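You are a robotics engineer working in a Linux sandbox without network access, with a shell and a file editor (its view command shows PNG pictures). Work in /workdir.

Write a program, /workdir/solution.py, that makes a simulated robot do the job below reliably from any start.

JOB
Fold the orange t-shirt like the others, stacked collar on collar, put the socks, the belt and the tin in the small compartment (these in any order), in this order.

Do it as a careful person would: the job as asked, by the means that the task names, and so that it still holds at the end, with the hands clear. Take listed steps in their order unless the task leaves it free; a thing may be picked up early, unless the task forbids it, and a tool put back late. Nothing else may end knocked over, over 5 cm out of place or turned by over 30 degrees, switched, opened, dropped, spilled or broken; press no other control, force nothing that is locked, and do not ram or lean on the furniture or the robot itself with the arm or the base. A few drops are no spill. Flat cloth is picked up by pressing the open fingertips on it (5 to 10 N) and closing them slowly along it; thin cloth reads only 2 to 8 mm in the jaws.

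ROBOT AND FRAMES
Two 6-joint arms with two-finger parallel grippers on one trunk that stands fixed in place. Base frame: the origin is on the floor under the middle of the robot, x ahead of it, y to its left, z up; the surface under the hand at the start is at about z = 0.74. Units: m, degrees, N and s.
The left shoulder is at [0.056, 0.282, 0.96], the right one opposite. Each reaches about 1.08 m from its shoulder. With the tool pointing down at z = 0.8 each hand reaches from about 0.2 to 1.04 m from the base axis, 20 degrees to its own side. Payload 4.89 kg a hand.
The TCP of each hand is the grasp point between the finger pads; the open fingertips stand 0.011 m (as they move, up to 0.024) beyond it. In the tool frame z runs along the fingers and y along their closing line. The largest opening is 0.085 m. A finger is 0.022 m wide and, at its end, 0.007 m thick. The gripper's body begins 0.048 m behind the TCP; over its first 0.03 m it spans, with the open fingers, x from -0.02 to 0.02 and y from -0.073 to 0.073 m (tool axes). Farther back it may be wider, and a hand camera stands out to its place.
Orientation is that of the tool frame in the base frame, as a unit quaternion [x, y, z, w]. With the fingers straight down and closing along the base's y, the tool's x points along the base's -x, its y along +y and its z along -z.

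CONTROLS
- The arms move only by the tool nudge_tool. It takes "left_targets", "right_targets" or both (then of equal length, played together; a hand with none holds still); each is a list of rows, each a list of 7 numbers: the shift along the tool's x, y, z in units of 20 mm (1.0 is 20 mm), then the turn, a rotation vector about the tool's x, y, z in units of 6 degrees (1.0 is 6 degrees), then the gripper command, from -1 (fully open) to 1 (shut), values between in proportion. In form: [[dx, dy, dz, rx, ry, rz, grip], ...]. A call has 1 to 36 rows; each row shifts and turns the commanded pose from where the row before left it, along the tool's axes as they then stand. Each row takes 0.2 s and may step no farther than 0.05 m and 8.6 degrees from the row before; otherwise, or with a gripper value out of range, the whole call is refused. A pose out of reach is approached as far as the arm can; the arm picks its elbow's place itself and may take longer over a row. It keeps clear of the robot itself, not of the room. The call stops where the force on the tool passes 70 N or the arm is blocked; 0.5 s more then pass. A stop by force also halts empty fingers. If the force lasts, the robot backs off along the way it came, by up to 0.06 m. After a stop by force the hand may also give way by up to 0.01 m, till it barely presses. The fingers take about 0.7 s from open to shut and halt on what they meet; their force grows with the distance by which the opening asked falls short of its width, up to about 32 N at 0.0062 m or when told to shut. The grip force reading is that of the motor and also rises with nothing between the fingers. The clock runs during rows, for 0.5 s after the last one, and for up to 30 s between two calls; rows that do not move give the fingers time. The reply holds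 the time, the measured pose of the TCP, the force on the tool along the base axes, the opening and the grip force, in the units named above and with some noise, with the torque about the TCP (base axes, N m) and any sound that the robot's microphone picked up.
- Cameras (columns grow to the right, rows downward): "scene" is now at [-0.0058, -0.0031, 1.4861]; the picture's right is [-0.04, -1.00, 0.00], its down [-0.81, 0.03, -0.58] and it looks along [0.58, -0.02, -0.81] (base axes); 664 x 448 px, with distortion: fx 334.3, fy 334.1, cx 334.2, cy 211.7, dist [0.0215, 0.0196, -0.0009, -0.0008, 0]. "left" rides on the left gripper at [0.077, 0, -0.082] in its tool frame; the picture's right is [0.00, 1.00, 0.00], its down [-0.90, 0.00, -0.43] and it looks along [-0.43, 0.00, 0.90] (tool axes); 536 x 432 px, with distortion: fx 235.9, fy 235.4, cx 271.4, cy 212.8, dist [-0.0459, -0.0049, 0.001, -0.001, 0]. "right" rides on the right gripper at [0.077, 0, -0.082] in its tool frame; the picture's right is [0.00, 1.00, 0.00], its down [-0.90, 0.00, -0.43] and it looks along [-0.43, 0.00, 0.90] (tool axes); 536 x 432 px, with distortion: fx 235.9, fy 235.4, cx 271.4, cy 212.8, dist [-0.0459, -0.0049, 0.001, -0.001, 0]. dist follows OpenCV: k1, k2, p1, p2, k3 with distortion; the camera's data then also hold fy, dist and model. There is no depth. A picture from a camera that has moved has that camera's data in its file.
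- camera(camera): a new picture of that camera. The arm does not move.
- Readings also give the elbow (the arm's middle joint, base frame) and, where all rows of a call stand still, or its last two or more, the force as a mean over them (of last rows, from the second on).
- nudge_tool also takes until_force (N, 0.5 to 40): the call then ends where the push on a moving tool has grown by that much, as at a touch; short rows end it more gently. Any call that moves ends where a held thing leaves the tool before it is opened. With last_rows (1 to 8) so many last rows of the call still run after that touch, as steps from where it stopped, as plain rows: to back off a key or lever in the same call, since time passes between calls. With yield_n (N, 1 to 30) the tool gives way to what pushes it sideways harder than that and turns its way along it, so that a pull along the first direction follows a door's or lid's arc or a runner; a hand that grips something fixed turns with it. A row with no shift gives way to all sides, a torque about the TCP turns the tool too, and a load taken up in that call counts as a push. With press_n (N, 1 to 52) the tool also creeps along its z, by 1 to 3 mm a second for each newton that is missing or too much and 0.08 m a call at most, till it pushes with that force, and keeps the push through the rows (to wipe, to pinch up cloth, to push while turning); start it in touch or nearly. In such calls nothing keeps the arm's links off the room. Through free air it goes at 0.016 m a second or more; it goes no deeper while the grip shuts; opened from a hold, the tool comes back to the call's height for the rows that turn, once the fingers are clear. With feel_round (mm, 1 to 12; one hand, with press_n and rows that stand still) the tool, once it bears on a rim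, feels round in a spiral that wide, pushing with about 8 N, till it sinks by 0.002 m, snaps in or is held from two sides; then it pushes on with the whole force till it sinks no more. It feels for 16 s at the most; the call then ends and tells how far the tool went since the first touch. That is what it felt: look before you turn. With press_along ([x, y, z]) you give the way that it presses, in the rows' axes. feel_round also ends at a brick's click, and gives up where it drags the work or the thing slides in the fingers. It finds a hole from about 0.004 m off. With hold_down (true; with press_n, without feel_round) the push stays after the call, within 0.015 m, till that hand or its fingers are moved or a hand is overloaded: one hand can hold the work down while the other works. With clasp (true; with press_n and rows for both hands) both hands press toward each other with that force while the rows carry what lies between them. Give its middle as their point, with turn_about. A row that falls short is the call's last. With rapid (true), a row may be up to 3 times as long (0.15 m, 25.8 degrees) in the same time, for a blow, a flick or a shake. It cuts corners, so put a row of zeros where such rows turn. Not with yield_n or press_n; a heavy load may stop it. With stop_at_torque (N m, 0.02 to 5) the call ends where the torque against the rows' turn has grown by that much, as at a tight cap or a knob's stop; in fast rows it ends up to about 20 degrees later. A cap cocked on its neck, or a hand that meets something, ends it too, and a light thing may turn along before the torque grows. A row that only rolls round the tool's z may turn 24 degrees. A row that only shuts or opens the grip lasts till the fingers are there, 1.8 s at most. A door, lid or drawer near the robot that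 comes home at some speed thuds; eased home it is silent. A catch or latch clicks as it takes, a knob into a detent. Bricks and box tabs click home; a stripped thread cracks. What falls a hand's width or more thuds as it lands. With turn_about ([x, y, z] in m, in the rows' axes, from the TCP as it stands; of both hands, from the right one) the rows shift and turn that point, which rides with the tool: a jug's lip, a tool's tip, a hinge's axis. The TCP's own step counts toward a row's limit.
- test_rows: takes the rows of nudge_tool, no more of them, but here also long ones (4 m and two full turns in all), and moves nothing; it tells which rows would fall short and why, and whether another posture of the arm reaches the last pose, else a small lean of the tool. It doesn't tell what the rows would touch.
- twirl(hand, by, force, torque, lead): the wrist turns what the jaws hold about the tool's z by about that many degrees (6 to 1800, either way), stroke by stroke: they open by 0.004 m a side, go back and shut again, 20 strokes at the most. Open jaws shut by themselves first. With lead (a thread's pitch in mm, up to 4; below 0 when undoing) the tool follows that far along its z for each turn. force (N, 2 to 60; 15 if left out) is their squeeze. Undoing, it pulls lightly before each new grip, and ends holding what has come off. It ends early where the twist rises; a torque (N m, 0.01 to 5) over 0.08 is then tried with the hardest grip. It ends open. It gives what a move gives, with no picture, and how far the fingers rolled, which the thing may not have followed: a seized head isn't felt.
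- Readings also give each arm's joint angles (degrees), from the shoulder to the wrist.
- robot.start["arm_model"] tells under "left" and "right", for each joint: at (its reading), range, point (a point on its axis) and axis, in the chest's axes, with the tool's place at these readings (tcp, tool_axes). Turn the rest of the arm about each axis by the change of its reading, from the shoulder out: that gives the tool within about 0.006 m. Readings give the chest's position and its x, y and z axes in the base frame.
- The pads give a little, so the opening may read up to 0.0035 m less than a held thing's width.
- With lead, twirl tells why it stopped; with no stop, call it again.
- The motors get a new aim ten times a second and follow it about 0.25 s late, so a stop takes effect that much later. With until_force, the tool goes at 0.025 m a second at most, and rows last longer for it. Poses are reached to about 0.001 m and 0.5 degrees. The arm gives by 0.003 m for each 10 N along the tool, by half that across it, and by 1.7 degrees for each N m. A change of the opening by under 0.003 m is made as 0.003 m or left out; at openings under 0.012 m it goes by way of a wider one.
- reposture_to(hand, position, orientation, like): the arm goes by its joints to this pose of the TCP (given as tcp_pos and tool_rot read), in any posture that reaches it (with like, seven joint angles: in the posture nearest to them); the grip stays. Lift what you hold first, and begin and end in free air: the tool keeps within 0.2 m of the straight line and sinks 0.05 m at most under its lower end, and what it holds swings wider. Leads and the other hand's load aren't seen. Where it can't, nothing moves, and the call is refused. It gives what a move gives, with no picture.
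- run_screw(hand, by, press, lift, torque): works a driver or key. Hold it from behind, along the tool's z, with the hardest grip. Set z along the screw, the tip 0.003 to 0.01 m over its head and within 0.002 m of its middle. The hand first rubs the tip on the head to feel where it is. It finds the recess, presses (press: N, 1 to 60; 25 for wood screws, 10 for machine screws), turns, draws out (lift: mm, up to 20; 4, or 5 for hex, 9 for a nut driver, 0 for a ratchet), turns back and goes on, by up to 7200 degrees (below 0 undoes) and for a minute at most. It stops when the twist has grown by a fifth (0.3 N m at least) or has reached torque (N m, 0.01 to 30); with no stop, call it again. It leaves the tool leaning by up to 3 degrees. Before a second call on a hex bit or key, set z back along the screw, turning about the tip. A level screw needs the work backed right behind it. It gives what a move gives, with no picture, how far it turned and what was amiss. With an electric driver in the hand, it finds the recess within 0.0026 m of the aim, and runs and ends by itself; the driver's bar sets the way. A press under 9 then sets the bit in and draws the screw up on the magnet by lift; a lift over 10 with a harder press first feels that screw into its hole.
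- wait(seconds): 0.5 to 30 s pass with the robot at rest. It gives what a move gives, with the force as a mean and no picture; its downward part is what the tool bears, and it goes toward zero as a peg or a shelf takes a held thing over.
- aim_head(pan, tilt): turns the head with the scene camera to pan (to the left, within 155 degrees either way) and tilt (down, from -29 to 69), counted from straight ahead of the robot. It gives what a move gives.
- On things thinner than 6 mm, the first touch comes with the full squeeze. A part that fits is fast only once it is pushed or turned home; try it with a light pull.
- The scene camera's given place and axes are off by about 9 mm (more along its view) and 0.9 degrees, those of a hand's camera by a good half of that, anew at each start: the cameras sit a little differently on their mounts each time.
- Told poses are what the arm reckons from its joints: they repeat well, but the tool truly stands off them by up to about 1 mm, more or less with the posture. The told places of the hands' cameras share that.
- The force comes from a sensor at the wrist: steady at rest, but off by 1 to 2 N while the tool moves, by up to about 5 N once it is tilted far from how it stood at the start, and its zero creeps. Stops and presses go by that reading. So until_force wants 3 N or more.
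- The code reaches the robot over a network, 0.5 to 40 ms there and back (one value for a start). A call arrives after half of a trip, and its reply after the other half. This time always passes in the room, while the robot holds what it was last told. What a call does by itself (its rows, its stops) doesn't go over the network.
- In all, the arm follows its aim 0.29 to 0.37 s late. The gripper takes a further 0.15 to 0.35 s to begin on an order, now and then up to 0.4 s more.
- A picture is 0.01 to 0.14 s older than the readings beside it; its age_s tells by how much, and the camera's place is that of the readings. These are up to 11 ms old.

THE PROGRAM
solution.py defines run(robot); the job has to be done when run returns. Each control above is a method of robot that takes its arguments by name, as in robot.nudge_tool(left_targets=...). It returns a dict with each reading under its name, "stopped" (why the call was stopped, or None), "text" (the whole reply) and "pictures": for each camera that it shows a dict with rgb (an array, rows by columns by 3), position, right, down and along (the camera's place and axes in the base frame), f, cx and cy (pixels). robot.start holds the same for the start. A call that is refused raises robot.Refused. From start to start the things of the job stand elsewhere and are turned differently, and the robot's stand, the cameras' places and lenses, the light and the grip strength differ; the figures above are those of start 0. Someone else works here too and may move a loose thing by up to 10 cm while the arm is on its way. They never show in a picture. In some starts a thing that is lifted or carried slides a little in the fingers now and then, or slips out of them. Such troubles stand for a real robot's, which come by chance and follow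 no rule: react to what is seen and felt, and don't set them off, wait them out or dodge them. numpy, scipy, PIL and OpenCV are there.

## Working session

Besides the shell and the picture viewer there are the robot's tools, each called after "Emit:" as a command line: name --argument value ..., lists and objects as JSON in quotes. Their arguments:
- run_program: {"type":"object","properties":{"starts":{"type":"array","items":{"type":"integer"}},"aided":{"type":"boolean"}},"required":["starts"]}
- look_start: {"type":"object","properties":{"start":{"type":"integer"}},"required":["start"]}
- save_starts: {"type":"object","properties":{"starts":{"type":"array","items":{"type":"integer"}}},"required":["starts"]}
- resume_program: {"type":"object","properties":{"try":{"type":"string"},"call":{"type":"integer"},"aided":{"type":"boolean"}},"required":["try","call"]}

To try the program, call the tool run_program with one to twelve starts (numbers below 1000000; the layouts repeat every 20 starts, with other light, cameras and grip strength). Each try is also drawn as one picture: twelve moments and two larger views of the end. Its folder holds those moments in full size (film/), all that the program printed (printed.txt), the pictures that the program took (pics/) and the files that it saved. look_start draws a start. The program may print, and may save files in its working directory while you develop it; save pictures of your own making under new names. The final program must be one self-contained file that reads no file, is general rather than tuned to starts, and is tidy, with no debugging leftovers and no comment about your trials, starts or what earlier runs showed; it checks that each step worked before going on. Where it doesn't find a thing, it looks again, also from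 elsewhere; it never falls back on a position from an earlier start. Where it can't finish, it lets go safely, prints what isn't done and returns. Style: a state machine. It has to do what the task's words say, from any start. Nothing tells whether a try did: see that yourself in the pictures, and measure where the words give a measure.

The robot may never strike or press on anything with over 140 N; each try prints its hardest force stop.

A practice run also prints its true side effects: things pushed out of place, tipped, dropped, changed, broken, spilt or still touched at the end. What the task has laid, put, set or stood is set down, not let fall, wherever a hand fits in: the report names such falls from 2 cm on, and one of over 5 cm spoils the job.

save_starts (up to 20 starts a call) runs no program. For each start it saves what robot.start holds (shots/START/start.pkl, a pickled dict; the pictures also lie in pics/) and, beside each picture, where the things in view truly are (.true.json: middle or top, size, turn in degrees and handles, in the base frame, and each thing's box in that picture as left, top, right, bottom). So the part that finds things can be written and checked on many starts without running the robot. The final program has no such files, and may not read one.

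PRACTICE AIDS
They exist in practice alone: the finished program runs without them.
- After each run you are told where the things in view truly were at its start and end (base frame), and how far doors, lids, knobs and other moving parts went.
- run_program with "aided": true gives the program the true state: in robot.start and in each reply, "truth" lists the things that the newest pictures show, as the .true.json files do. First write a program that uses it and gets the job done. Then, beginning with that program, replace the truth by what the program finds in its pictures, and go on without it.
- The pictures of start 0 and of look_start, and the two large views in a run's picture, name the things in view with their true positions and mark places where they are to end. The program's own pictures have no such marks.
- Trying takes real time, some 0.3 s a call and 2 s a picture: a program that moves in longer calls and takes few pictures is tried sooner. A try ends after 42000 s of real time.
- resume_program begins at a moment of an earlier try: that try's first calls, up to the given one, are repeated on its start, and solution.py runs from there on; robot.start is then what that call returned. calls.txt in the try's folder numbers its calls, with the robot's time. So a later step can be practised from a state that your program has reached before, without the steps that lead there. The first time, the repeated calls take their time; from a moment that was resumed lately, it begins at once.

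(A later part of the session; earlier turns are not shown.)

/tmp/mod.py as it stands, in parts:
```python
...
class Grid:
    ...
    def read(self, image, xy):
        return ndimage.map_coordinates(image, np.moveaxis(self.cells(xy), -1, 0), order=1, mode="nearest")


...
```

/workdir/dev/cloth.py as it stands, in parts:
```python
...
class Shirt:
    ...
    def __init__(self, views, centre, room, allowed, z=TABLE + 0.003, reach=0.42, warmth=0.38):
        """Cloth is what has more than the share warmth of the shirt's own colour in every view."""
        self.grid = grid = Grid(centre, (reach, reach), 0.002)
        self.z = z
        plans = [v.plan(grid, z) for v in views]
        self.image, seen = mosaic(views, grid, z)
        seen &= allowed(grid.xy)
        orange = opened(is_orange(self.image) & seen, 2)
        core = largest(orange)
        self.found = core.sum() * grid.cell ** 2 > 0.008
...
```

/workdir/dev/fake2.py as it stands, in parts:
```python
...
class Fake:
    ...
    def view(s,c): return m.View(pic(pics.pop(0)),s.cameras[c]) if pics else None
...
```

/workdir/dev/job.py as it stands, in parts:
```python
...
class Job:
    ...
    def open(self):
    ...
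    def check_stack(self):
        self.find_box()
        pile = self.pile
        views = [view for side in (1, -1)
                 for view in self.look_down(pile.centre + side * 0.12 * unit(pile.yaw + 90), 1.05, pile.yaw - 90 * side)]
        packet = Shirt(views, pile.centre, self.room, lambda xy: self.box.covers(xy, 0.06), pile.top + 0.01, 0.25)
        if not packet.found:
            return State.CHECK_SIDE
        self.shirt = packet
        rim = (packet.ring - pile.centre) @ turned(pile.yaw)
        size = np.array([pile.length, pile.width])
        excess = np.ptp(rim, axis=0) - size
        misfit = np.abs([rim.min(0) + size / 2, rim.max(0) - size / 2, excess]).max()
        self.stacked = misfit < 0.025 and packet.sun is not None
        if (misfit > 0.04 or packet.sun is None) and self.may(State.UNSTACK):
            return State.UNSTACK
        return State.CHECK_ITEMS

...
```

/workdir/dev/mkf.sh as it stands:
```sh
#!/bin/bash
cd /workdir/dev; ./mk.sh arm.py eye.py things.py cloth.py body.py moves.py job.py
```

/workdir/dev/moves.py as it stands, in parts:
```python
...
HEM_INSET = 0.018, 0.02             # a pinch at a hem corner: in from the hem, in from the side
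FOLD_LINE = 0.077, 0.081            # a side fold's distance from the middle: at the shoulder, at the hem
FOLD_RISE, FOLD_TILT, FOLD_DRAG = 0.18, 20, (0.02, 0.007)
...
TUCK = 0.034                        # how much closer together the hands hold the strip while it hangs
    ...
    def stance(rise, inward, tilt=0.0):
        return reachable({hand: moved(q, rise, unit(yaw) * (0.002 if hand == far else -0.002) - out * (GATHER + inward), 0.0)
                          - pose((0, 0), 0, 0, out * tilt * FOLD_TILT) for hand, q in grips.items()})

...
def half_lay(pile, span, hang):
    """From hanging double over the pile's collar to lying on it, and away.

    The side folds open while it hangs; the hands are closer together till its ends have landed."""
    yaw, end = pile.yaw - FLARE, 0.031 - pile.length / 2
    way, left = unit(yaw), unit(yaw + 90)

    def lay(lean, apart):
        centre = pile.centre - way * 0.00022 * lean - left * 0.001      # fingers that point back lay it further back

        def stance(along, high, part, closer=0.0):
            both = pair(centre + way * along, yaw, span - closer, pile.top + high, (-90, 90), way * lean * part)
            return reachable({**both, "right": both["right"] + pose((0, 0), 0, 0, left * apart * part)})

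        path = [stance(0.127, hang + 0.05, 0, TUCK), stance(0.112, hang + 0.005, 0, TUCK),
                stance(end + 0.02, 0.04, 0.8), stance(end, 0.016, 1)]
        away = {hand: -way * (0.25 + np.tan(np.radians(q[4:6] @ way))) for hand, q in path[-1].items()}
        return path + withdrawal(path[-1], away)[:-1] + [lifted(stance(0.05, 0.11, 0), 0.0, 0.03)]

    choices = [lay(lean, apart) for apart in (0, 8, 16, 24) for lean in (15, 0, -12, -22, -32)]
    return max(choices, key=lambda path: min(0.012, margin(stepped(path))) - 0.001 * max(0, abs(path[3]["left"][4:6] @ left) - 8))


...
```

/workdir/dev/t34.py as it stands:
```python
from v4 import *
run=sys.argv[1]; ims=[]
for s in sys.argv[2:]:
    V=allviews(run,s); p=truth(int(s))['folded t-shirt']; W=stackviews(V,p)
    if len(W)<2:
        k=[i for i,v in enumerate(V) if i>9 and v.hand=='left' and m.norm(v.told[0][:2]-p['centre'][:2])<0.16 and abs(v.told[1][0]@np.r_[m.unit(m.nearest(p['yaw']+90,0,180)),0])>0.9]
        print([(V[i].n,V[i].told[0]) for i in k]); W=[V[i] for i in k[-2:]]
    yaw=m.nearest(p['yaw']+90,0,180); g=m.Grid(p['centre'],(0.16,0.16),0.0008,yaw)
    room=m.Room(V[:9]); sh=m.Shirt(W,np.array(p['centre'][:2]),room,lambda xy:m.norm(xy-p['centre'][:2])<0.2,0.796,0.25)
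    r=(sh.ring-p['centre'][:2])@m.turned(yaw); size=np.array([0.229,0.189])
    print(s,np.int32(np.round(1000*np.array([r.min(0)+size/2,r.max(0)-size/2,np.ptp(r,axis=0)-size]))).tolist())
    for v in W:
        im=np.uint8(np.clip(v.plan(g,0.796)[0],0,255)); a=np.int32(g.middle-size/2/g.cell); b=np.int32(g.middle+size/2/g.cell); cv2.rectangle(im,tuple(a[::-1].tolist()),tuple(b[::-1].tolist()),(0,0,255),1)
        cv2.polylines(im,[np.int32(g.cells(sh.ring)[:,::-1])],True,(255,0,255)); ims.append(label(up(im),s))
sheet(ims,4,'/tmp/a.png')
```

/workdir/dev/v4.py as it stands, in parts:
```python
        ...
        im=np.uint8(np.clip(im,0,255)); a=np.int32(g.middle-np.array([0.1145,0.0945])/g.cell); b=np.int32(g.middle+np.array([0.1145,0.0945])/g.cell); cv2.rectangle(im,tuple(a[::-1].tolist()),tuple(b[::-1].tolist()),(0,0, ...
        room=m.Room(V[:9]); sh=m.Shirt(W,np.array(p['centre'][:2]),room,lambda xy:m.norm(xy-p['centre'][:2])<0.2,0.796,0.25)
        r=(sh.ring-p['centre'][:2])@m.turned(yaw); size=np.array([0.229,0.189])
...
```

```bash
cd /workdir/dev; python3 - <<'E'
def sub(f,a,b):
    s=open(f).read(); assert s.count(a)==1,(f,a,s.count(a)); open(f,'w').write(s.replace(a,b))
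sub('job.py','pile.top + 0.01, 0.25)','pile.top + 0.01, 0.25, 0.55)')
sub('job.py','if (misfit > 0.04 or packet.sun is None)','if (misfit > 0.032 or packet.sun is None)')
sub('cloth.py','"""Cloth is what has more than the share warmth of the shirt\'s own colour in every view."""','"""Cloth is what every view shows with at least this share of the warmth of the shirt\'s colour."""')
sub('moves.py','FOLD_LINE = 0.077, 0.081 ','FOLD_LINE = 0.0765, 0.0805 ')
sub('moves.py','0.031 - pile.length / 2','0.035 - pile.length / 2')
sub('moves.py','stance(0.127, hang + 0.05, 0, TUCK), stance(0.112, hang + 0.005, 0, TUCK)','stance(0.13, hang + 0.05, 0, TUCK), stance(0.115, hang + 0.005, 0, TUCK)')
sub('moves.py','FOLD_LINE = 0.0765, 0.0805            #','FOLD_LINE = 0.0765, 0.0805          #')
sub('v4.py','0.796,0.25)','0.796,0.25,0.55)')
E
sed -n 1,18p moves.py; ./mkd.sh; python3 fake2.py 70 73 75 2>&1 | cut -c1-300; ./mkf.sh; mkdir -p ../dev_bak018; cp *.py ../dev_bak018/
```

```text
# ---------------------------------------------------------------- ways to move cloth

PINCH = 0.036                       # the opening before a pinch
LENGTH, WIDTH, CHEST = 0.41, 0.322, 0.123   # the flat shirt's body, and from its neck to the print's sun
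SLEEVE_SPAN = 0.38                  # between the hands, when they hold it by the sleeves' ends
HEM_INSET = 0.018, 0.02             # a pinch at a hem corner: in from the hem, in from the side
FOLD_LINE = 0.0765, 0.0805          # a side fold's distance from the middle: at the shoulder, at the hem
FOLD_RISE, FOLD_TILT, FOLD_DRAG = 0.18, 20, (0.02, 0.007)
HALF_INSET, HALF_GAP = 0.015, 0.07  # the pinch for the half fold: in from the strip's edges, and its opening
OVERLAP = 0.012                     # how much longer the strip's upper half is than its lower one
TUCK = 0.034                        # how much closer together the hands hold the strip while it hangs
FLARE = 1.2                         # degrees to lay it askew, as the side folded first opens more while it hangs
CARRY = 0.044                       # how high an item is lifted: just over the box's rim
GATHER = 0.015                      # how much of the cloth's length a pinch takes up on either side


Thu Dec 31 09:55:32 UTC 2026
70 A t=139 [' (1.9s): (([0.72, 0.04]), -90) room 0.015 cost 0.018', ' (0.2s): (([0.48, 0.08]), 90) room 0.015 cost 0.000', ' (7.1s): (([0.48, 0.02]), 20) room -0.010 cost 0.000'] 
    []
73 B t=138 [' (0.3s): (([ 0.64, -0.02]), -30) room 0.057 cost 0.000', ' (1.8s): (([ 0.68, -0.01]), 98) room 0.040 cost 0.006', ' (0.4s): (([ 0.6 , -0.02]), 0) room 0.030 cost 0.000'] 
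    ['spread:n29 sl0.009 cl0.004 rm0.030 lean25', 'stack:n23 sl0.012 cl0.020 rm0.128 lean42']
75 B t=135 [' (0.3s): (([0.52, 0.08]), 30) room 0.071 cost 0.000', ' (0.6s): (([0.5 , 0.09]), 90) room 0.060 cost 0.000', ' (2.1s): (([0.52, 0.05]), 30) room 0.049 cost 0.000'] 
    []
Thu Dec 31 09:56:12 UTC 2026
```

Emit:
run_program --starts '[160,161,162,163,164,165,166,167,169,170,172,178]'

```text
start 160: the program ran to its end; ended at 201 s after 116 calls; force stops 0; side effects: none; picture: runs/018_start160/film.png
truly, at the start (base frame, m): orange t-shirt middle [0.434, -0.057, 0.774], its own corners (two of the hem, then the upper outer ends) [[0.354, -0.064, 0.742], [0.426, -0.053, 0.741], [0.483, -0.154, 0.741], [0.379, 0.019, 0.741]], the middle of its top edge [0.521, -0.08, 0.748], 19% lying open; socks middle [0.668, 0.226, 0.759], turned -63.0 degrees; small compartment top [0.546, 0.36, 0.744], turned -83.0 degrees; belt middle [0.702, 0.16, 0.756], turned -63.0 degrees; tin middle [0.735, 0.094, 0.754], turned -63.0 degrees; pressing basket middle [0.685, -0.382, 0.79], turned 19.0 degrees; extras tray middle [0.702, 0.16, 0.744], turned -63.0 degrees; gift box middle [0.411, 0.345, 0.758], turned -83.0 degrees; folded t-shirt middle [0.374, 0.34, 0.775], turned -83.0 degrees; folded t-shirt middle [0.377, 0.345, 0.754], turned -84.0 degrees
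truly, at the end (base frame, m): orange t-shirt middle [0.366, 0.336, 0.802], its own corners (two of the hem, then the upper outer ends) [[0.452, 0.357, 0.794], [0.447, 0.313, 0.795], [0.419, 0.387, 0.808], [0.378, 0.379, 0.811]], the middle of its top edge [0.474, 0.345, 0.787], 25% lying open; socks middle [0.548, 0.361, 0.759], turned 7.0 degrees; small compartment top [0.546, 0.36, 0.744], turned -83.0 degrees; belt middle [0.537, 0.43, 0.756], turned -46.0 degrees; tin middle [0.555, 0.288, 0.754], turned -70.0 degrees; folded t-shirt middle [0.373, 0.34, 0.775], turned -83.0 degrees; gift box middle [0.411, 0.345, 0.758], turned -83.0 degrees; folded t-shirt middle [0.377, 0.345, 0.754], turned -84.0 degrees; pressing basket middle [0.685, -0.382, 0.79], turned 19.0 degrees; extras tray middle [0.702, 0.16, 0.744], turned -63.0 degrees
Done.

start 161: the program ran to its end; ended at 202 s after 116 calls; force stops 0; side effects: none; picture: runs/018_start161/film.png
truly, at the start (base frame, m): orange t-shirt middle [0.576, 0.026, 0.774], its own corners (two of the hem, then the upper outer ends) [[0.656, 0.034, 0.742], [0.584, 0.022, 0.741], [0.527, 0.123, 0.741], [0.631, -0.05, 0.741]], the middle of its top edge [0.489, 0.05, 0.748], 20% lying open; socks middle [0.84, 0.276, 0.759], turned 93.0 degrees; small compartment top [0.701, 0.279, 0.744], turned -102.0 degrees; belt middle [0.836, 0.35, 0.756], turned 93.0 degrees; tin middle [0.833, 0.424, 0.754], turned 93.0 degrees; folded t-shirt middle [0.531, 0.314, 0.775], turned -101.0 degrees; folded t-shirt middle [0.532, 0.308, 0.754], turned -102.0 degrees; gift box middle [0.569, 0.307, 0.758], turned -102.0 degrees; pressing basket middle [0.878, -0.328, 0.79], turned 8.0 degrees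; extras tray middle [0.836, 0.35, 0.744], turned 93.0 degrees
truly, at the end (base frame, m): orange t-shirt middle [0.521, 0.317, 0.803], its own corners (two of the hem, then the upper outer ends) [[0.617, 0.339, 0.793], [0.584, 0.271, 0.796], [0.583, 0.342, 0.816], [0.555, 0.365, 0.814]], the middle of its top edge [0.628, 0.288, 0.787], 26% lying open; socks middle [0.7, 0.279, 0.759], turned 168.0 degrees; small compartment top [0.701, 0.279, 0.744], turned -102.0 degrees; belt middle [0.718, 0.349, 0.756], turned 118.0 degrees; tin middle [0.688, 0.207, 0.754], turned 96.0 degrees; folded t-shirt middle [0.531, 0.314, 0.775], turned -101.0 degrees; folded t-shirt middle [0.532, 0.308, 0.754], turned -102.0 degrees; gift box middle [0.569, 0.307, 0.758], turned -102.0 degrees
Done.

start 162: the program ran to its end; ended at 209 s after 118 calls; force stops 0; side effects: none; picture: runs/018_start162/film.png
truly, at the start (base frame, m): orange t-shirt middle [0.584, -0.057, 0.774], its own corners (two of the hem, then the upper outer ends) [[0.504, -0.065, 0.742], [0.576, -0.053, 0.741], [0.633, -0.154, 0.741], [0.529, 0.019, 0.741]], the middle of its top edge [0.671, -0.08, 0.748], 19% lying open; socks middle [0.835, 0.117, 0.759], turned 87.0 degrees; small compartment top [0.712, 0.336, 0.744], turned -80.0 degrees; belt middle [0.838, 0.191, 0.756], turned 87.0 degrees; tin middle [0.842, 0.264, 0.754], turned 87.0 degrees; pressing basket middle [0.695, -0.357, 0.79], turned 16.0 degrees; folded t-shirt middle [0.541, 0.304, 0.775], turned -79.0 degrees; folded t-shirt middle [0.545, 0.311, 0.754], turned -80.0 degrees; gift box middle [0.579, 0.312, 0.758], turned -80.0 degrees
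truly, at the end (base frame, m): orange t-shirt middle [0.531, 0.301, 0.801], its own corners (two of the hem, then the upper outer ends) [[0.604, 0.337, 0.792], [0.601, 0.278, 0.804], [0.596, 0.348, 0.805], [0.542, 0.286, 0.801]], the middle of its top edge [0.639, 0.325, 0.787], 27% lying open; socks middle [0.714, 0.337, 0.759], turned 10.0 degrees; small compartment top [0.712, 0.336, 0.744], turned -80.0 degrees; belt middle [0.702, 0.407, 0.756], turned 66.0 degrees; tin middle [0.727, 0.265, 0.754], turned 82.0 degrees; folded t-shirt middle [0.541, 0.304, 0.775], turned -79.0 degrees; folded t-shirt middle [0.545, 0.311, 0.754], turned -80.0 degrees; gift box middle [0.579, 0.312, 0.758], turned -80.0 degrees; pressing basket middle [0.695, -0.357, 0.79], turned 16.0 degrees
Done.

start 163: the program ran to its end; ended at 202 s after 116 calls; force stops 0; side effects: none; picture: runs/018_start163/film.png
truly, at the start (base frame, m): orange t-shirt middle [0.434, -0.057, 0.774], its own corners (two of the hem, then the upper outer ends) [[0.354, -0.064, 0.742], [0.426, -0.053, 0.741], [0.483, -0.154, 0.741], [0.379, 0.019, 0.741]], the middle of its top edge [0.521, -0.08, 0.748], 19% lying open; socks middle [0.683, 0.214, 0.759], turned 84.0 degrees; small compartment top [0.559, 0.38, 0.744], turned -81.0 degrees; belt middle [0.69, 0.288, 0.756], turned 84.0 degrees; tin middle [0.698, 0.361, 0.754], turned 84.0 degrees; pressing basket middle [0.728, -0.361, 0.79], turned -12.0 degrees; folded t-shirt middle [0.388, 0.353, 0.775], turned -81.0 degrees; gift box middle [0.425, 0.36, 0.758], turned -81.0 degrees; folded t-shirt middle [0.391, 0.36, 0.754], turned -82.0 degrees; extras tray middle [0.69, 0.288, 0.744], turned 84.0 degrees
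truly, at the end (base frame, m): orange t-shirt middle [0.384, 0.353, 0.801], its own corners (two of the hem, then the upper outer ends) [[0.462, 0.38, 0.794], [0.46, 0.336, 0.789], [0.445, 0.403, 0.807], [0.393, 0.406, 0.808]], the middle of its top edge [0.495, 0.373, 0.787], 26% lying open; socks middle [0.56, 0.381, 0.759], turned 9.0 degrees; small compartment top [0.559, 0.38, 0.744], turned -81.0 degrees; belt middle [0.571, 0.31, 0.756], turned 61.0 degrees; tin middle [0.548, 0.452, 0.754], turned 78.0 degrees; folded t-shirt middle [0.388, 0.353, 0.775], turned -81.0 degrees; folded t-shirt middle [0.391, 0.36, 0.754], turned -82.0 degrees; gift box middle [0.425, 0.36, 0.758], turned -81.0 degrees; extras tray middle [0.69, 0.288, 0.744], turned 84.0 degrees; pressing basket middle [0.728, -0.361, 0.79], turned -12.0 degrees
truly, parts that move: tagging gun trigger slides from 0 (shut) to 14 (open) mm: -0 at the start, -0 to -0 on the way, -0 at the end
Done.

start 164: the program ran to its end; ended at 203 s after 116 calls; force stops 0; side effects: none; picture: runs/018_start164/film.png
truly, at the start (base frame, m): orange t-shirt middle [0.526, -0.024, 0.774], its own corners (two of the hem, then the upper outer ends) [[0.606, -0.016, 0.742], [0.534, -0.028, 0.741], [0.477, 0.073, 0.741], [0.581, -0.1, 0.741]], the middle of its top edge [0.439, 0.0, 0.748], 20% lying open; socks middle [0.798, 0.436, 0.759], turned -97.0 degrees; small compartment top [0.641, 0.336, 0.744], turned -85.0 degrees; belt middle [0.789, 0.363, 0.756], turned -97.0 degrees; tin middle [0.779, 0.289, 0.754], turned -97.0 degrees; folded t-shirt middle [0.468, 0.32, 0.775], turned -85.0 degrees; gift box middle [0.506, 0.324, 0.758], turned -85.0 degrees;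 folded t-shirt middle [0.472, 0.324, 0.754], turned -86.0 degrees; pressing basket middle [0.732, -0.31, 0.79], turned 0.0 degrees; extras tray middle [0.789, 0.363, 0.744], turned -97.0 degrees
truly, at the end (base frame, m): orange t-shirt middle [0.459, 0.322, 0.802], its own corners (two of the hem, then the upper outer ends) [[0.531, 0.331, 0.795], [0.541, 0.298, 0.791], [0.503, 0.37, 0.814], [0.475, 0.38, 0.81]], the middle of its top edge [0.57, 0.33, 0.787], 26% lying open; socks middle [0.642, 0.337, 0.759], turned -175.0 degrees; small compartment top [0.641, 0.336, 0.744], turned -85.0 degrees; belt middle [0.646, 0.266, 0.756], turned -113.0 degrees; tin middle [0.635, 0.411, 0.754], turned -92.0 degrees; folded t-shirt middle [0.468, 0.32, 0.775], turned -85.0 degrees; folded t-shirt middle [0.472, 0.324, 0.754], turned -86.0 degrees; gift box middle [0.506, 0.324, 0.758], turned -85.0 degrees; pressing basket middle [0.732, -0.31, 0.79], turned 0.0 degrees
Done.

start 165: the program ran to its end; ended at 199 s after 116 calls; force stops 0; side effects: none; picture: runs/018_start165/film.png
truly, at the start (base frame, m): orange t-shirt middle [0.584, -0.107, 0.774], its own corners (two of the hem, then the upper outer ends) [[0.504, -0.115, 0.742], [0.576, -0.103, 0.741], [0.633, -0.204, 0.741], [0.529, -0.031, 0.741]], the middle of its top edge [0.671, -0.13, 0.748], 19% lying open; socks middle [0.806, 0.251, 0.759], turned -87.0 degrees; small compartment top [0.695, 0.283, 0.744], turned -88.0 degrees; belt middle [0.81, 0.177, 0.756], turned -87.0 degrees; tin middle [0.814, 0.103, 0.754], turned -87.0 degrees; pressing basket middle [0.786, -0.448, 0.79], turned 29.0 degrees; folded t-shirt middle [0.522, 0.275, 0.775], turned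 -87.0 degrees; folded t-shirt middle [0.526, 0.278, 0.754], turned -88.0 degrees; gift box middle [0.56, 0.278, 0.758], turned -88.0 degrees; extras tray middle [0.81, 0.177, 0.744], turned -87.0 degrees
truly, at the end (base frame, m): orange t-shirt middle [0.51, 0.277, 0.802], its own corners (two of the hem, then the upper outer ends) [[0.594, 0.301, 0.79], [0.584, 0.25, 0.796], [0.543, 0.321, 0.812], [0.527, 0.306, 0.815]], the middle of its top edge [0.617, 0.281, 0.787], 27% lying open; socks middle [0.697, 0.283, 0.759], turned 2.0 degrees; small compartment top [0.695, 0.283, 0.744], turned -88.0 degrees; belt middle [0.693, 0.355, 0.756], turned -119.0 degrees; tin middle [0.699, 0.211, 0.754], turned -81.0 degrees; folded t-shirt middle [0.522, 0.275, 0.775], turned -87.0 degrees; folded t-shirt middle [0.526, 0.278, 0.754], turned -88.0 degrees; gift box middle [0.56, 0.278, 0.758], turned -88.0 degrees
Done.

start 166: the program ran to its end; ended at 199 s after 116 calls; force stops 0; side effects: none; picture: runs/018_start166/film.png
truly, at the start (base frame, m): orange t-shirt middle [0.434, -0.007, 0.774], its own corners (two of the hem, then the upper outer ends) [[0.354, -0.014, 0.742], [0.426, -0.003, 0.741], [0.483, -0.104, 0.741], [0.379, 0.069, 0.741]], the middle of its top edge [0.521, -0.03, 0.748], 19% lying open; socks middle [0.671, 0.373, 0.759], turned -85.0 degrees; small compartment top [0.562, 0.308, 0.744], turned -91.0 degrees; belt middle [0.678, 0.299, 0.756], turned -85.0 degrees; tin middle [0.683, 0.225, 0.754], turned -85.0 degrees; extras tray middle [0.677, 0.299, 0.744], turned -85.0 degrees; pressing basket middle [0.679, -0.334, 0.79], turned 23.0 degrees; gift box middle [0.427, 0.31, 0.758], turned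 -91.0 degrees; folded t-shirt middle [0.389, 0.31, 0.775], turned -90.0 degrees; folded t-shirt middle [0.391, 0.31, 0.754], turned -91.0 degrees
truly, at the end (base frame, m): orange t-shirt middle [0.375, 0.307, 0.802], its own corners (two of the hem, then the upper outer ends) [[0.453, 0.324, 0.794], [0.443, 0.291, 0.792], [0.44, 0.351, 0.803], [0.404, 0.336, 0.817]], the middle of its top edge [0.486, 0.295, 0.787], 26% lying open; socks middle [0.562, 0.309, 0.759], turned -1.0 degrees; small compartment top [0.562, 0.308, 0.744], turned -91.0 degrees; belt middle [0.562, 0.38, 0.756], turned -50.0 degrees; tin middle [0.562, 0.236, 0.754], turned -78.0 degrees; folded t-shirt middle [0.389, 0.31, 0.775], turned -90.0 degrees; folded t-shirt middle [0.391, 0.31, 0.754], turned -91.0 degrees; gift box middle [0.427, 0.31, 0.758], turned -91.0 degrees; pressing basket middle [0.679, -0.334, 0.79], turned 23.0 degrees; extras tray middle [0.677, 0.299, 0.744], turned -85.0 degrees
Done.

start 167: the program ran to its end; ended at 205 s after 116 calls; force stops 0; side effects: none; picture: runs/018_start167/film.png
truly, at the start (base frame, m): orange t-shirt middle [0.426, -0.124, 0.774], its own corners (two of the hem, then the upper outer ends) [[0.506, -0.116, 0.742], [0.434, -0.128, 0.741], [0.377, -0.027, 0.741], [0.48, -0.2, 0.741]], the middle of its top edge [0.338, -0.1, 0.748], 20% lying open; socks middle [0.664, 0.166, 0.759], turned 85.0 degrees; small compartment top [0.547, 0.206, 0.744], turned -93.0 degrees; belt middle [0.67, 0.24, 0.756], turned 85.0 degrees; tin middle [0.677, 0.313, 0.754], turned 85.0 degrees; extras tray middle [0.671, 0.24, 0.744], turned 85.0 degrees; gift box middle [0.412, 0.213, 0.758], turned -93.0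 degrees; folded t-shirt middle [0.374, 0.214, 0.775], turned -92.0 degrees; folded t-shirt middle [0.376, 0.212, 0.754], turned -93.0 degrees; pressing basket middle [0.661, -0.495, 0.79], turned -10.0 degrees
truly, at the end (base frame, m): orange t-shirt middle [0.365, 0.214, 0.802], its own corners (two of the hem, then the upper outer ends) [[0.451, 0.233, 0.794], [0.432, 0.175, 0.795], [0.438, 0.25, 0.803], [0.389, 0.201, 0.81]], the middle of its top edge [0.48, 0.209, 0.787], 26% lying open; socks middle [0.548, 0.205, 0.759], turned -3.0 degrees; small compartment top [0.547, 0.206, 0.744], turned -93.0 degrees; belt middle [0.553, 0.279, 0.756], turned 121.0 degrees; tin middle [0.544, 0.133, 0.754], turned 81.0 degrees; folded t-shirt middle [0.374, 0.214, 0.775], turned -92.0 degrees; gift box middle [0.412, 0.213, 0.758], turned -93.0 degrees; folded t-shirt middle [0.376, 0.212, 0.754], turned -93.0 degrees; extras tray middle [0.671, 0.24, 0.744], turned 85.0 degrees; pressing basket middle [0.661, -0.495, 0.79], turned -10.0 degrees
Done.

start 169: the program ran to its end; ended at 209 s after 116 calls; force stops 0; side effects: none; picture: runs/018_start169/film.png
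truly, at the start (base frame, m): orange t-shirt middle [0.426, -0.024, 0.774], its own corners (two of the hem, then the upper outer ends) [[0.506, -0.016, 0.742], [0.434, -0.028, 0.741], [0.377, 0.073, 0.741], [0.481, -0.1, 0.741]], the middle of its top edge [0.339, 0.0, 0.748], 20% lying open; socks middle [0.673, 0.376, 0.759], turned -91.0 degrees; small compartment top [0.547, 0.284, 0.744], turned -87.0 degrees; belt middle [0.672, 0.302, 0.756], turned -91.0 degrees; tin middle [0.671, 0.228, 0.754], turned -91.0 degrees; extras tray middle [0.672, 0.302, 0.744], turned -91.0 degrees; pressing basket middle [0.675, -0.31, 0.79], turned -26.0 degrees; gift box middle [0.412, 0.278, 0.758], turned -87.0 degrees; folded t-shirt middle [0.374, 0.275, 0.775], turned -87.0 degrees
truly, at the end (base frame, m): orange t-shirt middle [0.367, 0.278, 0.801], its own corners (two of the hem, then the upper outer ends) [[0.445, 0.307, 0.791], [0.429, 0.264, 0.798], [0.438, 0.317, 0.812], [0.41, 0.324, 0.81]], the middle of its top edge [0.482, 0.283, 0.787], 28% lying open; socks middle [0.546, 0.286, 0.759], turned -177.0 degrees; small compartment top [0.547, 0.284, 0.744], turned -87.0 degrees; belt middle [0.549, 0.216, 0.756], turned -116.0 degrees; tin middle [0.545, 0.358, 0.754], turned -87.0 degrees; folded t-shirt middle [0.374, 0.275, 0.775], turned -87.0 degrees; gift box middle [0.412, 0.278, 0.758], turned -87.0 degrees; folded t-shirt middle [0.378, 0.278, 0.754], turned -88.0 degrees; pressing basket middle [0.675, -0.31, 0.79], turned -26.0 degrees; extras tray middle [0.672, 0.302, 0.744], turned -91.0 degrees
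Done.

start 170: the program ran to its end; ended at 213 s after 116 calls; force stops 0; side effects: none; picture: runs/018_start170/film.png
truly, at the start (base frame, m): orange t-shirt middle [0.434, 0.093, 0.774], its own corners (two of the hem, then the upper outer ends) [[0.354, 0.086, 0.742], [0.426, 0.097, 0.741], [0.483, -0.004, 0.741], [0.379, 0.169, 0.741]], the middle of its top edge [0.522, 0.07, 0.748], 19% lying open; socks middle [0.737, 0.274, 0.759], turned -180.0 degrees; small compartment top [0.55, 0.526, 0.744], turned -82.0 degrees; belt middle [0.663, 0.273, 0.756], turned -180.0 degrees; tin middle [0.589, 0.273, 0.754], turned -180.0 degrees; pressing basket middle [0.575, -0.264, 0.79], turned 17.0 degrees; extras tray middle [0.663, 0.273, 0.744], turned -180.0 degrees; folded t-shirt middle [0.378, 0.5, 0.775], turned -81.0 degrees; gift box middle [0.416, 0.506, 0.758], turned -82.0 degrees; folded t-shirt middle [0.382, 0.507, 0.754], turned -82.0 degrees
truly, at the end (base frame, m): orange t-shirt middle [0.372, 0.497, 0.803], its own corners (two of the hem, then the upper outer ends) [[0.459, 0.517, 0.796], [0.44, 0.447, 0.8], [0.417, 0.55, 0.806], [0.424, 0.463, 0.805]], the middle of its top edge [0.481, 0.51, 0.787], 26% lying open; socks middle [0.551, 0.528, 0.759], turned -172.0 degrees; small compartment top [0.55, 0.526, 0.744], turned -82.0 degrees; belt middle [0.562, 0.457, 0.756], turned -176.0 degrees; tin middle [0.54, 0.6, 0.754], turned 173.0 degrees; pressing basket middle [0.575, -0.264, 0.79], turned 17.0 degrees; folded t-shirt middle [0.378, 0.5, 0.775], turned -81.0 degrees; folded t-shirt middle [0.382, 0.507, 0.754], turned -82.0 degrees; gift box middle [0.416, 0.506, 0.758], turned -82.0 degrees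; extras tray middle [0.663, 0.273, 0.744], turned -180.0 degrees
truly, parts that move: tagging gun trigger slides from 0 (shut) to 14 (open) mm: -0 at the start, -0 to -0 on the way, -0 at the end
Done.

start 172: the program ran to its end; ended at 236 s after 140 calls; force stops 0; side effects: none; picture: runs/018_start172/film.png
truly, at the start (base frame, m): orange t-shirt middle [0.426, 0.026, 0.774], its own corners (two of the hem, then the upper outer ends) [[0.506, 0.034, 0.742], [0.434, 0.022, 0.741], [0.377, 0.123, 0.741], [0.481, -0.05, 0.741]], the middle of its top edge [0.339, 0.05, 0.748], 20% lying open; socks middle [0.678, 0.413, 0.759], turned -104.0 degrees; small compartment top [0.537, 0.368, 0.744], turned -91.0 degrees; belt middle [0.661, 0.341, 0.756], turned -104.0 degrees; tin middle [0.644, 0.269, 0.754], turned -104.0 degrees; extras tray middle [0.661, 0.341, 0.744], turned -104.0 degrees; pressing basket middle [0.529, -0.315, 0.79], turned -15.0 degrees; gift box middle [0.402, 0.371, 0.758], turned -91.0 degrees; folded t-shirt middle [0.364, 0.371, 0.775], turned -91.0 degrees; folded t-shirt middle [0.366, 0.37, 0.754], turned -92.0 degrees
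truly, at the end (base frame, m): orange t-shirt middle [0.359, 0.371, 0.802], its own corners (two of the hem, then the upper outer ends) [[0.443, 0.405, 0.792], [0.407, 0.321, 0.801], [0.422, 0.409, 0.808], [0.398, 0.35, 0.806]], the middle of its top edge [0.478, 0.37, 0.786], 28% lying open; socks middle [0.539, 0.368, 0.759], turned 180.0 degrees; small compartment top [0.537, 0.368, 0.744], turned -91.0 degrees; belt middle [0.537, 0.44, 0.756], turned -129.0 degrees; tin middle [0.537, 0.295, 0.754], turned -99.0 degrees; pressing basket middle [0.529, -0.315, 0.79], turned -15.0 degrees; folded t-shirt middle [0.364, 0.371, 0.775], turned -91.0 degrees; gift box middle [0.402, 0.371, 0.758], turned -91.0 degrees; folded t-shirt middle [0.366, 0.37, 0.754], turned -92.0 degrees; extras tray middle [0.661, 0.341, 0.744], turned -104.0 degrees
Done.

start 178: the program ran to its end; ended at 202 s after 116 calls; force stops 0; side effects: none; picture: runs/018_start178/film.png
truly, at the start (base frame, m): orange t-shirt middle [0.484, -0.007, 0.774], its own corners (two of the hem, then the upper outer ends) [[0.404, -0.014, 0.742], [0.476, -0.003, 0.741], [0.533, -0.104, 0.741], [0.429, 0.069, 0.741]], the middle of its top edge [0.571, -0.03, 0.748], 19% lying open; socks middle [0.724, 0.315, 0.759], turned -63.0 degrees; small compartment top [0.581, 0.258, 0.744], turned -89.0 degrees; belt middle [0.757, 0.249, 0.756], turned -63.0 degrees; tin middle [0.79, 0.182, 0.754], turned -63.0 degrees; folded t-shirt middle [0.407, 0.254, 0.775], turned -89.0 degrees; gift box middle [0.445, 0.255, 0.758], turned -89.0 degrees; folded t-shirt middle [0.411, 0.255, 0.754], turned -90.0 degrees; pressing basket middle [0.62, -0.355, 0.79], turned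 -18.0 degrees; extras tray middle [0.757, 0.249, 0.744], turned -63.0 degrees
truly, at the end (base frame, m): orange t-shirt middle [0.404, 0.255, 0.801], its own corners (two of the hem, then the upper outer ends) [[0.488, 0.287, 0.79], [0.455, 0.223, 0.799], [0.445, 0.293, 0.812], [0.477, 0.245, 0.796]], the middle of its top edge [0.519, 0.257, 0.786], 27% lying open; socks middle [0.579, 0.256, 0.759], turned 1.0 degrees; small compartment top [0.581, 0.258, 0.744], turned -89.0 degrees; belt middle [0.58, 0.326, 0.756], turned -49.0 degrees; tin middle [0.584, 0.184, 0.754], turned -66.0 degrees; folded t-shirt middle [0.407, 0.254, 0.775], turned -89.0 degrees; folded t-shirt middle [0.411, 0.255, 0.754], turned -90.0 degrees; gift box middle [0.445, 0.255, 0.758], turned -89.0 degrees; pressing basket middle [0.62, -0.355, 0.79], turned -18.0 degrees
Done.
```

```bash
cd /workdir/dev; python3 v4.py 018 160 161 162 163 164 165 166 167 169 170 172 178; cmp ../solution.py ../runs/018_start160/solution.py && echo same
```

```text
160 back,right | front,left | size [[4, 0], [-1, -15], [-5, -15]] sun [-15  -3]
161 back,right | front,left | size [[0, 3], [2, -6], [2, -9]] sun [-16  -6]
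162 back,right | front,left | size [[-1, -7], [-2, -3], [-1, 4]] sun [-15   3]
163 back,right | front,left | size [[9, -1], [8, -5], [-1, -3]] sun [-12   0]
164 back,right | front,left | size [[-2, 4], [4, 0], [5, -4]] sun [-19   2]
165 back,right | front,left | size [[-2, 2], [-2, 2], [0, 0]] sun [-25   3]
166 back,right | front,left | size [[-7, -1], [-4, -11], [3, -9]] sun [-20  -7]
167 back,right | front,left | size [[1, -5], [3, -6], [2, -1]] sun [-15   4]
169 back,right | front,left | size [[1, 1], [5, 14], [4, 13]] sun [-14  -2]
170 back,right | front,left | size [[4, 2], [0, -7], [-4, -9]] sun [-15   0]
172 back,right | front,left | size [[6, -5], [9, 3], [3, 8]] sun [-12   0]
178 back,right | front,left | size [[4, 6], [8, 8], [5, 2]] sun [-9  0]
same
```

View /tmp/a.png

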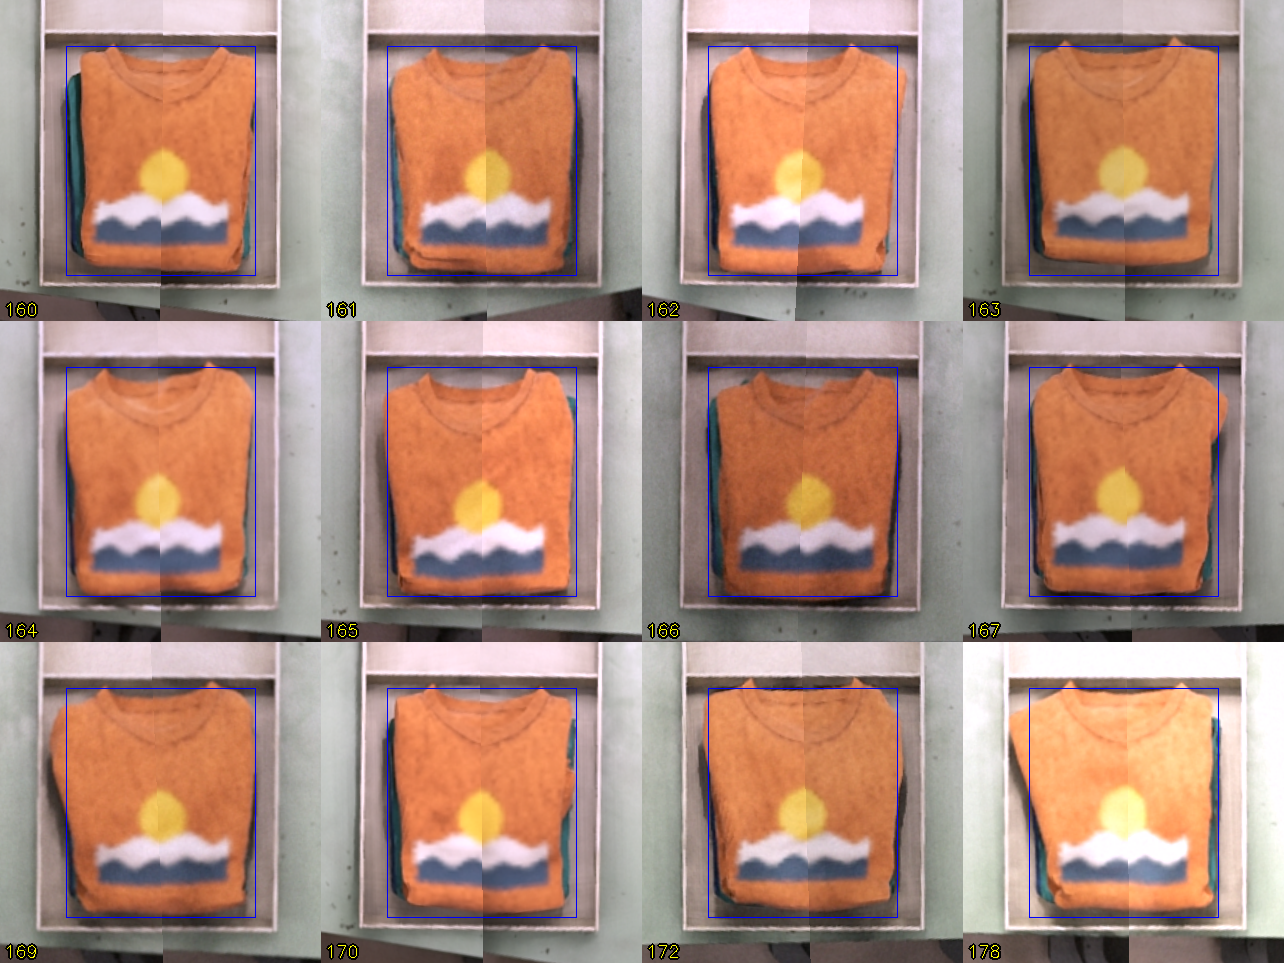

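```bash
cd /workdir/dev; sed -i 's/0.796,0.25)/0.796,0.25,0.55)/' t34.py; python3 t34.py 018 178 169; for s in 172 162 160; do echo $s; awk '{printf "%s:%s%s ", $1, $2, substr($4,1,1)}' ../runs/018_start$s/calls.txt; echo; done
```

```text
178 [[4, 6], [8, 8], [5, 2]]
169 [[1, 1], [5, 14], [4, 13]]
172
1:1.7n 2:1.7c 3:1.8c 4:3.7n 5:3.7c 6:3.8c 7:6.9n 8:7.0c 9:7.0c 10:8.9n 11:8.9c 12:9.0c 13:10.8n 14:10.8c 15:19.5n 16:19.5c 17:19.6c 18:21.3n 19:27.6n 20:30.5n 21:35.4n 22:35.5c 23:39.4n 24:42.1n 25:43.8n 26:47.0n 27:47.0c 28:47.0c 29:55.0n 30:55.0c 31:55.0c 32:56.7n 33:60.9n 34:67.2n 35:71.1n 36:72.8n 37:76.1n 38:76.1c 39:76.1c 40:78.8n 41:78.9c 42:78.9c 43:80.6n 44:84.1n 45:86.8n 46:89.4n 47:91.1n 48:93.3n 49:93.3c 50:93.4c 51:96.2n 52:96.2c 53:96.2c 54:97.9n 55:104.2n 56:107.0n 57:109.3n 58:111.0n 59:113.2n 60:113.2c 61:113.2c 62:116.0n 63:116.0c 64:119.7n 65:119.7c 66:119.7c 67:121.8n 68:125.5n 69:130.0n 70:133.1n 71:135.4n 72:138.1n 73:138.1c 74:141.0n 75:141.0c 76:144.2n 77:144.2c 78:146.2n 79:146.2c 80:148.9n 81:148.9c 82:150.8n 83:150.8c 84:152.6n 85:154.6n 86:156.8n 87:160.3n 88:163.0n 89:165.1n 90:166.5n 91:166.5c 92:169.0n 93:169.1c 94:170.5n 95:170.5c 96:171.7n 97:173.6n 98:175.7n 99:177.4n 100:179.7n 101:181.2n 102:182.6n 103:182.6c 104:185.2n 105:185.2c 106:186.7n 107:186.7c 108:187.9n 109:189.8n 110:191.8n 111:194.1n 112:196.8n 113:198.9n 114:200.3n 115:200.3c 116:203.0n 117:203.1c 118:204.5n 119:204.5c 120:205.7n 121:207.7n 122:209.2n 123:210.8n 124:212.6n 125:214.3n 126:215.6n 127:215.7c 128:218.0n 129:218.1c 130:219.4n 131:219.4c 132:221.3n 133:223.3n 134:225.2n 135:227.3n 136:230.1n 137:232.2n 138:233.6n 139:233.6c 140:236.1n 
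162
1:1.5n 2:1.5c 3:1.5c 4:3.4n 5:3.4c 6:3.4c 7:6.5n 8:6.5c 9:6.5c 10:8.5n 11:8.5c 12:8.6c 13:10.1n 14:10.1c 15:19.2n 16:19.2c 17:19.2c 18:20.8n 19:27.1n 20:29.9n 21:34.6n 22:34.6c 23:37.9n 24:41.4n 25:43.0n 26:46.8n 27:46.8c 28:46.8c 29:49.9n 30:49.9c 31:49.9c 32:51.5n 33:57.8n 34:63.4n 35:67.2n 36:68.9n 37:72.0n 38:72.0c 39:72.0c 40:74.3n 41:74.4c 42:74.4c 43:76.0n 44:82.2n 45:85.0n 46:87.3n 47:89.8n 48:92.5n 49:92.5c 50:92.6c 51:95.7n 52:95.7c 53:95.8c 54:98.3n 55:100.3n 56:101.6n 57:105.6n 58:108.2n 59:110.5n 60:112.1n 61:114.9n 62:114.9c 63:114.9c 64:118.3n 65:118.3c 66:122.8n 67:122.8c 68:122.8c 69:124.5n 70:127.9n 71:132.3n 72:135.4n 73:138.5n 74:141.0n 75:141.0c 76:144.3n 77:144.3c 78:148.3n 79:148.3c 80:150.5n 81:150.5c 82:153.8n 83:153.8c 84:156.6n 85:156.6c 86:157.7n 87:159.6n 88:161.2n 89:164.6n 90:167.3n 91:169.3n 92:170.7n 93:170.8c 94:173.6n 95:173.6c 96:175.0n 97:175.0c 98:176.1n 99:177.9n 100:179.9n 101:182.7n 102:185.4n 103:187.4n 104:188.7n 105:188.7c 106:191.5n 107:191.5c 108:192.8n 109:192.9c 110:193.9n 111:195.8n 112:197.3n 113:200.0n 114:202.6n 115:204.6n 116:206.1n 117:206.1c 118:209.1n 
160
1:2.4n 2:2.4c 3:2.4c 4:5.1n 5:5.1c 6:5.1c 7:8.4n 8:8.4c 9:8.4c 10:10.2n 11:10.2c 12:10.3c 13:12.7n 14:12.7c 15:21.7n 16:21.7c 17:21.7c 18:23.4n 19:29.6n 20:32.4n 21:37.1n 22:37.1c 23:39.8n 24:42.4n 25:44.0n 26:46.6n 27:46.6c 28:46.6c 29:48.9n 30:48.9c 31:48.9c 32:50.6n 33:53.4n 34:59.3n 35:63.8n 36:65.4n 37:67.1n 38:67.1c 39:67.1c 40:69.3n 41:69.3c 42:69.3c 43:71.0n 44:73.8n 45:76.4n 46:78.8n 47:80.5n 48:82.3n 49:82.3c 50:82.4c 51:85.2n 52:85.2c 53:85.2c 54:86.8n 55:93.1n 56:95.7n 57:97.9n 58:99.8n 59:102.3n 60:102.3c 61:102.3c 62:105.7n 63:105.7c 64:110.5n 65:110.5c 66:110.5c 67:112.1n 68:116.0n 69:120.8n 70:124.8n 71:127.0n 72:129.6n 73:129.6c 74:132.5n 75:132.5c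 76:135.6n 77:135.6c 78:138.0n 79:138.0c 80:140.9n 81:140.9c 82:142.8n 83:142.8c 84:143.9n 85:145.8n 86:147.6n 87:150.8n 88:153.5n 89:155.6n 90:156.9n 91:156.9c 92:160.9n 93:160.9c 94:163.1n 95:163.1c 96:164.8n 97:166.7n 98:168.5n 99:171.4n 100:174.1n 101:176.1n 102:178.3n 103:178.3c 104:181.3n 105:181.3c 106:183.6n 107:183.6c 108:185.3n 109:187.2n 110:189.0n 111:191.8n 112:194.6n 113:196.6n 114:197.9n 115:197.9c 116:200.8n 
```

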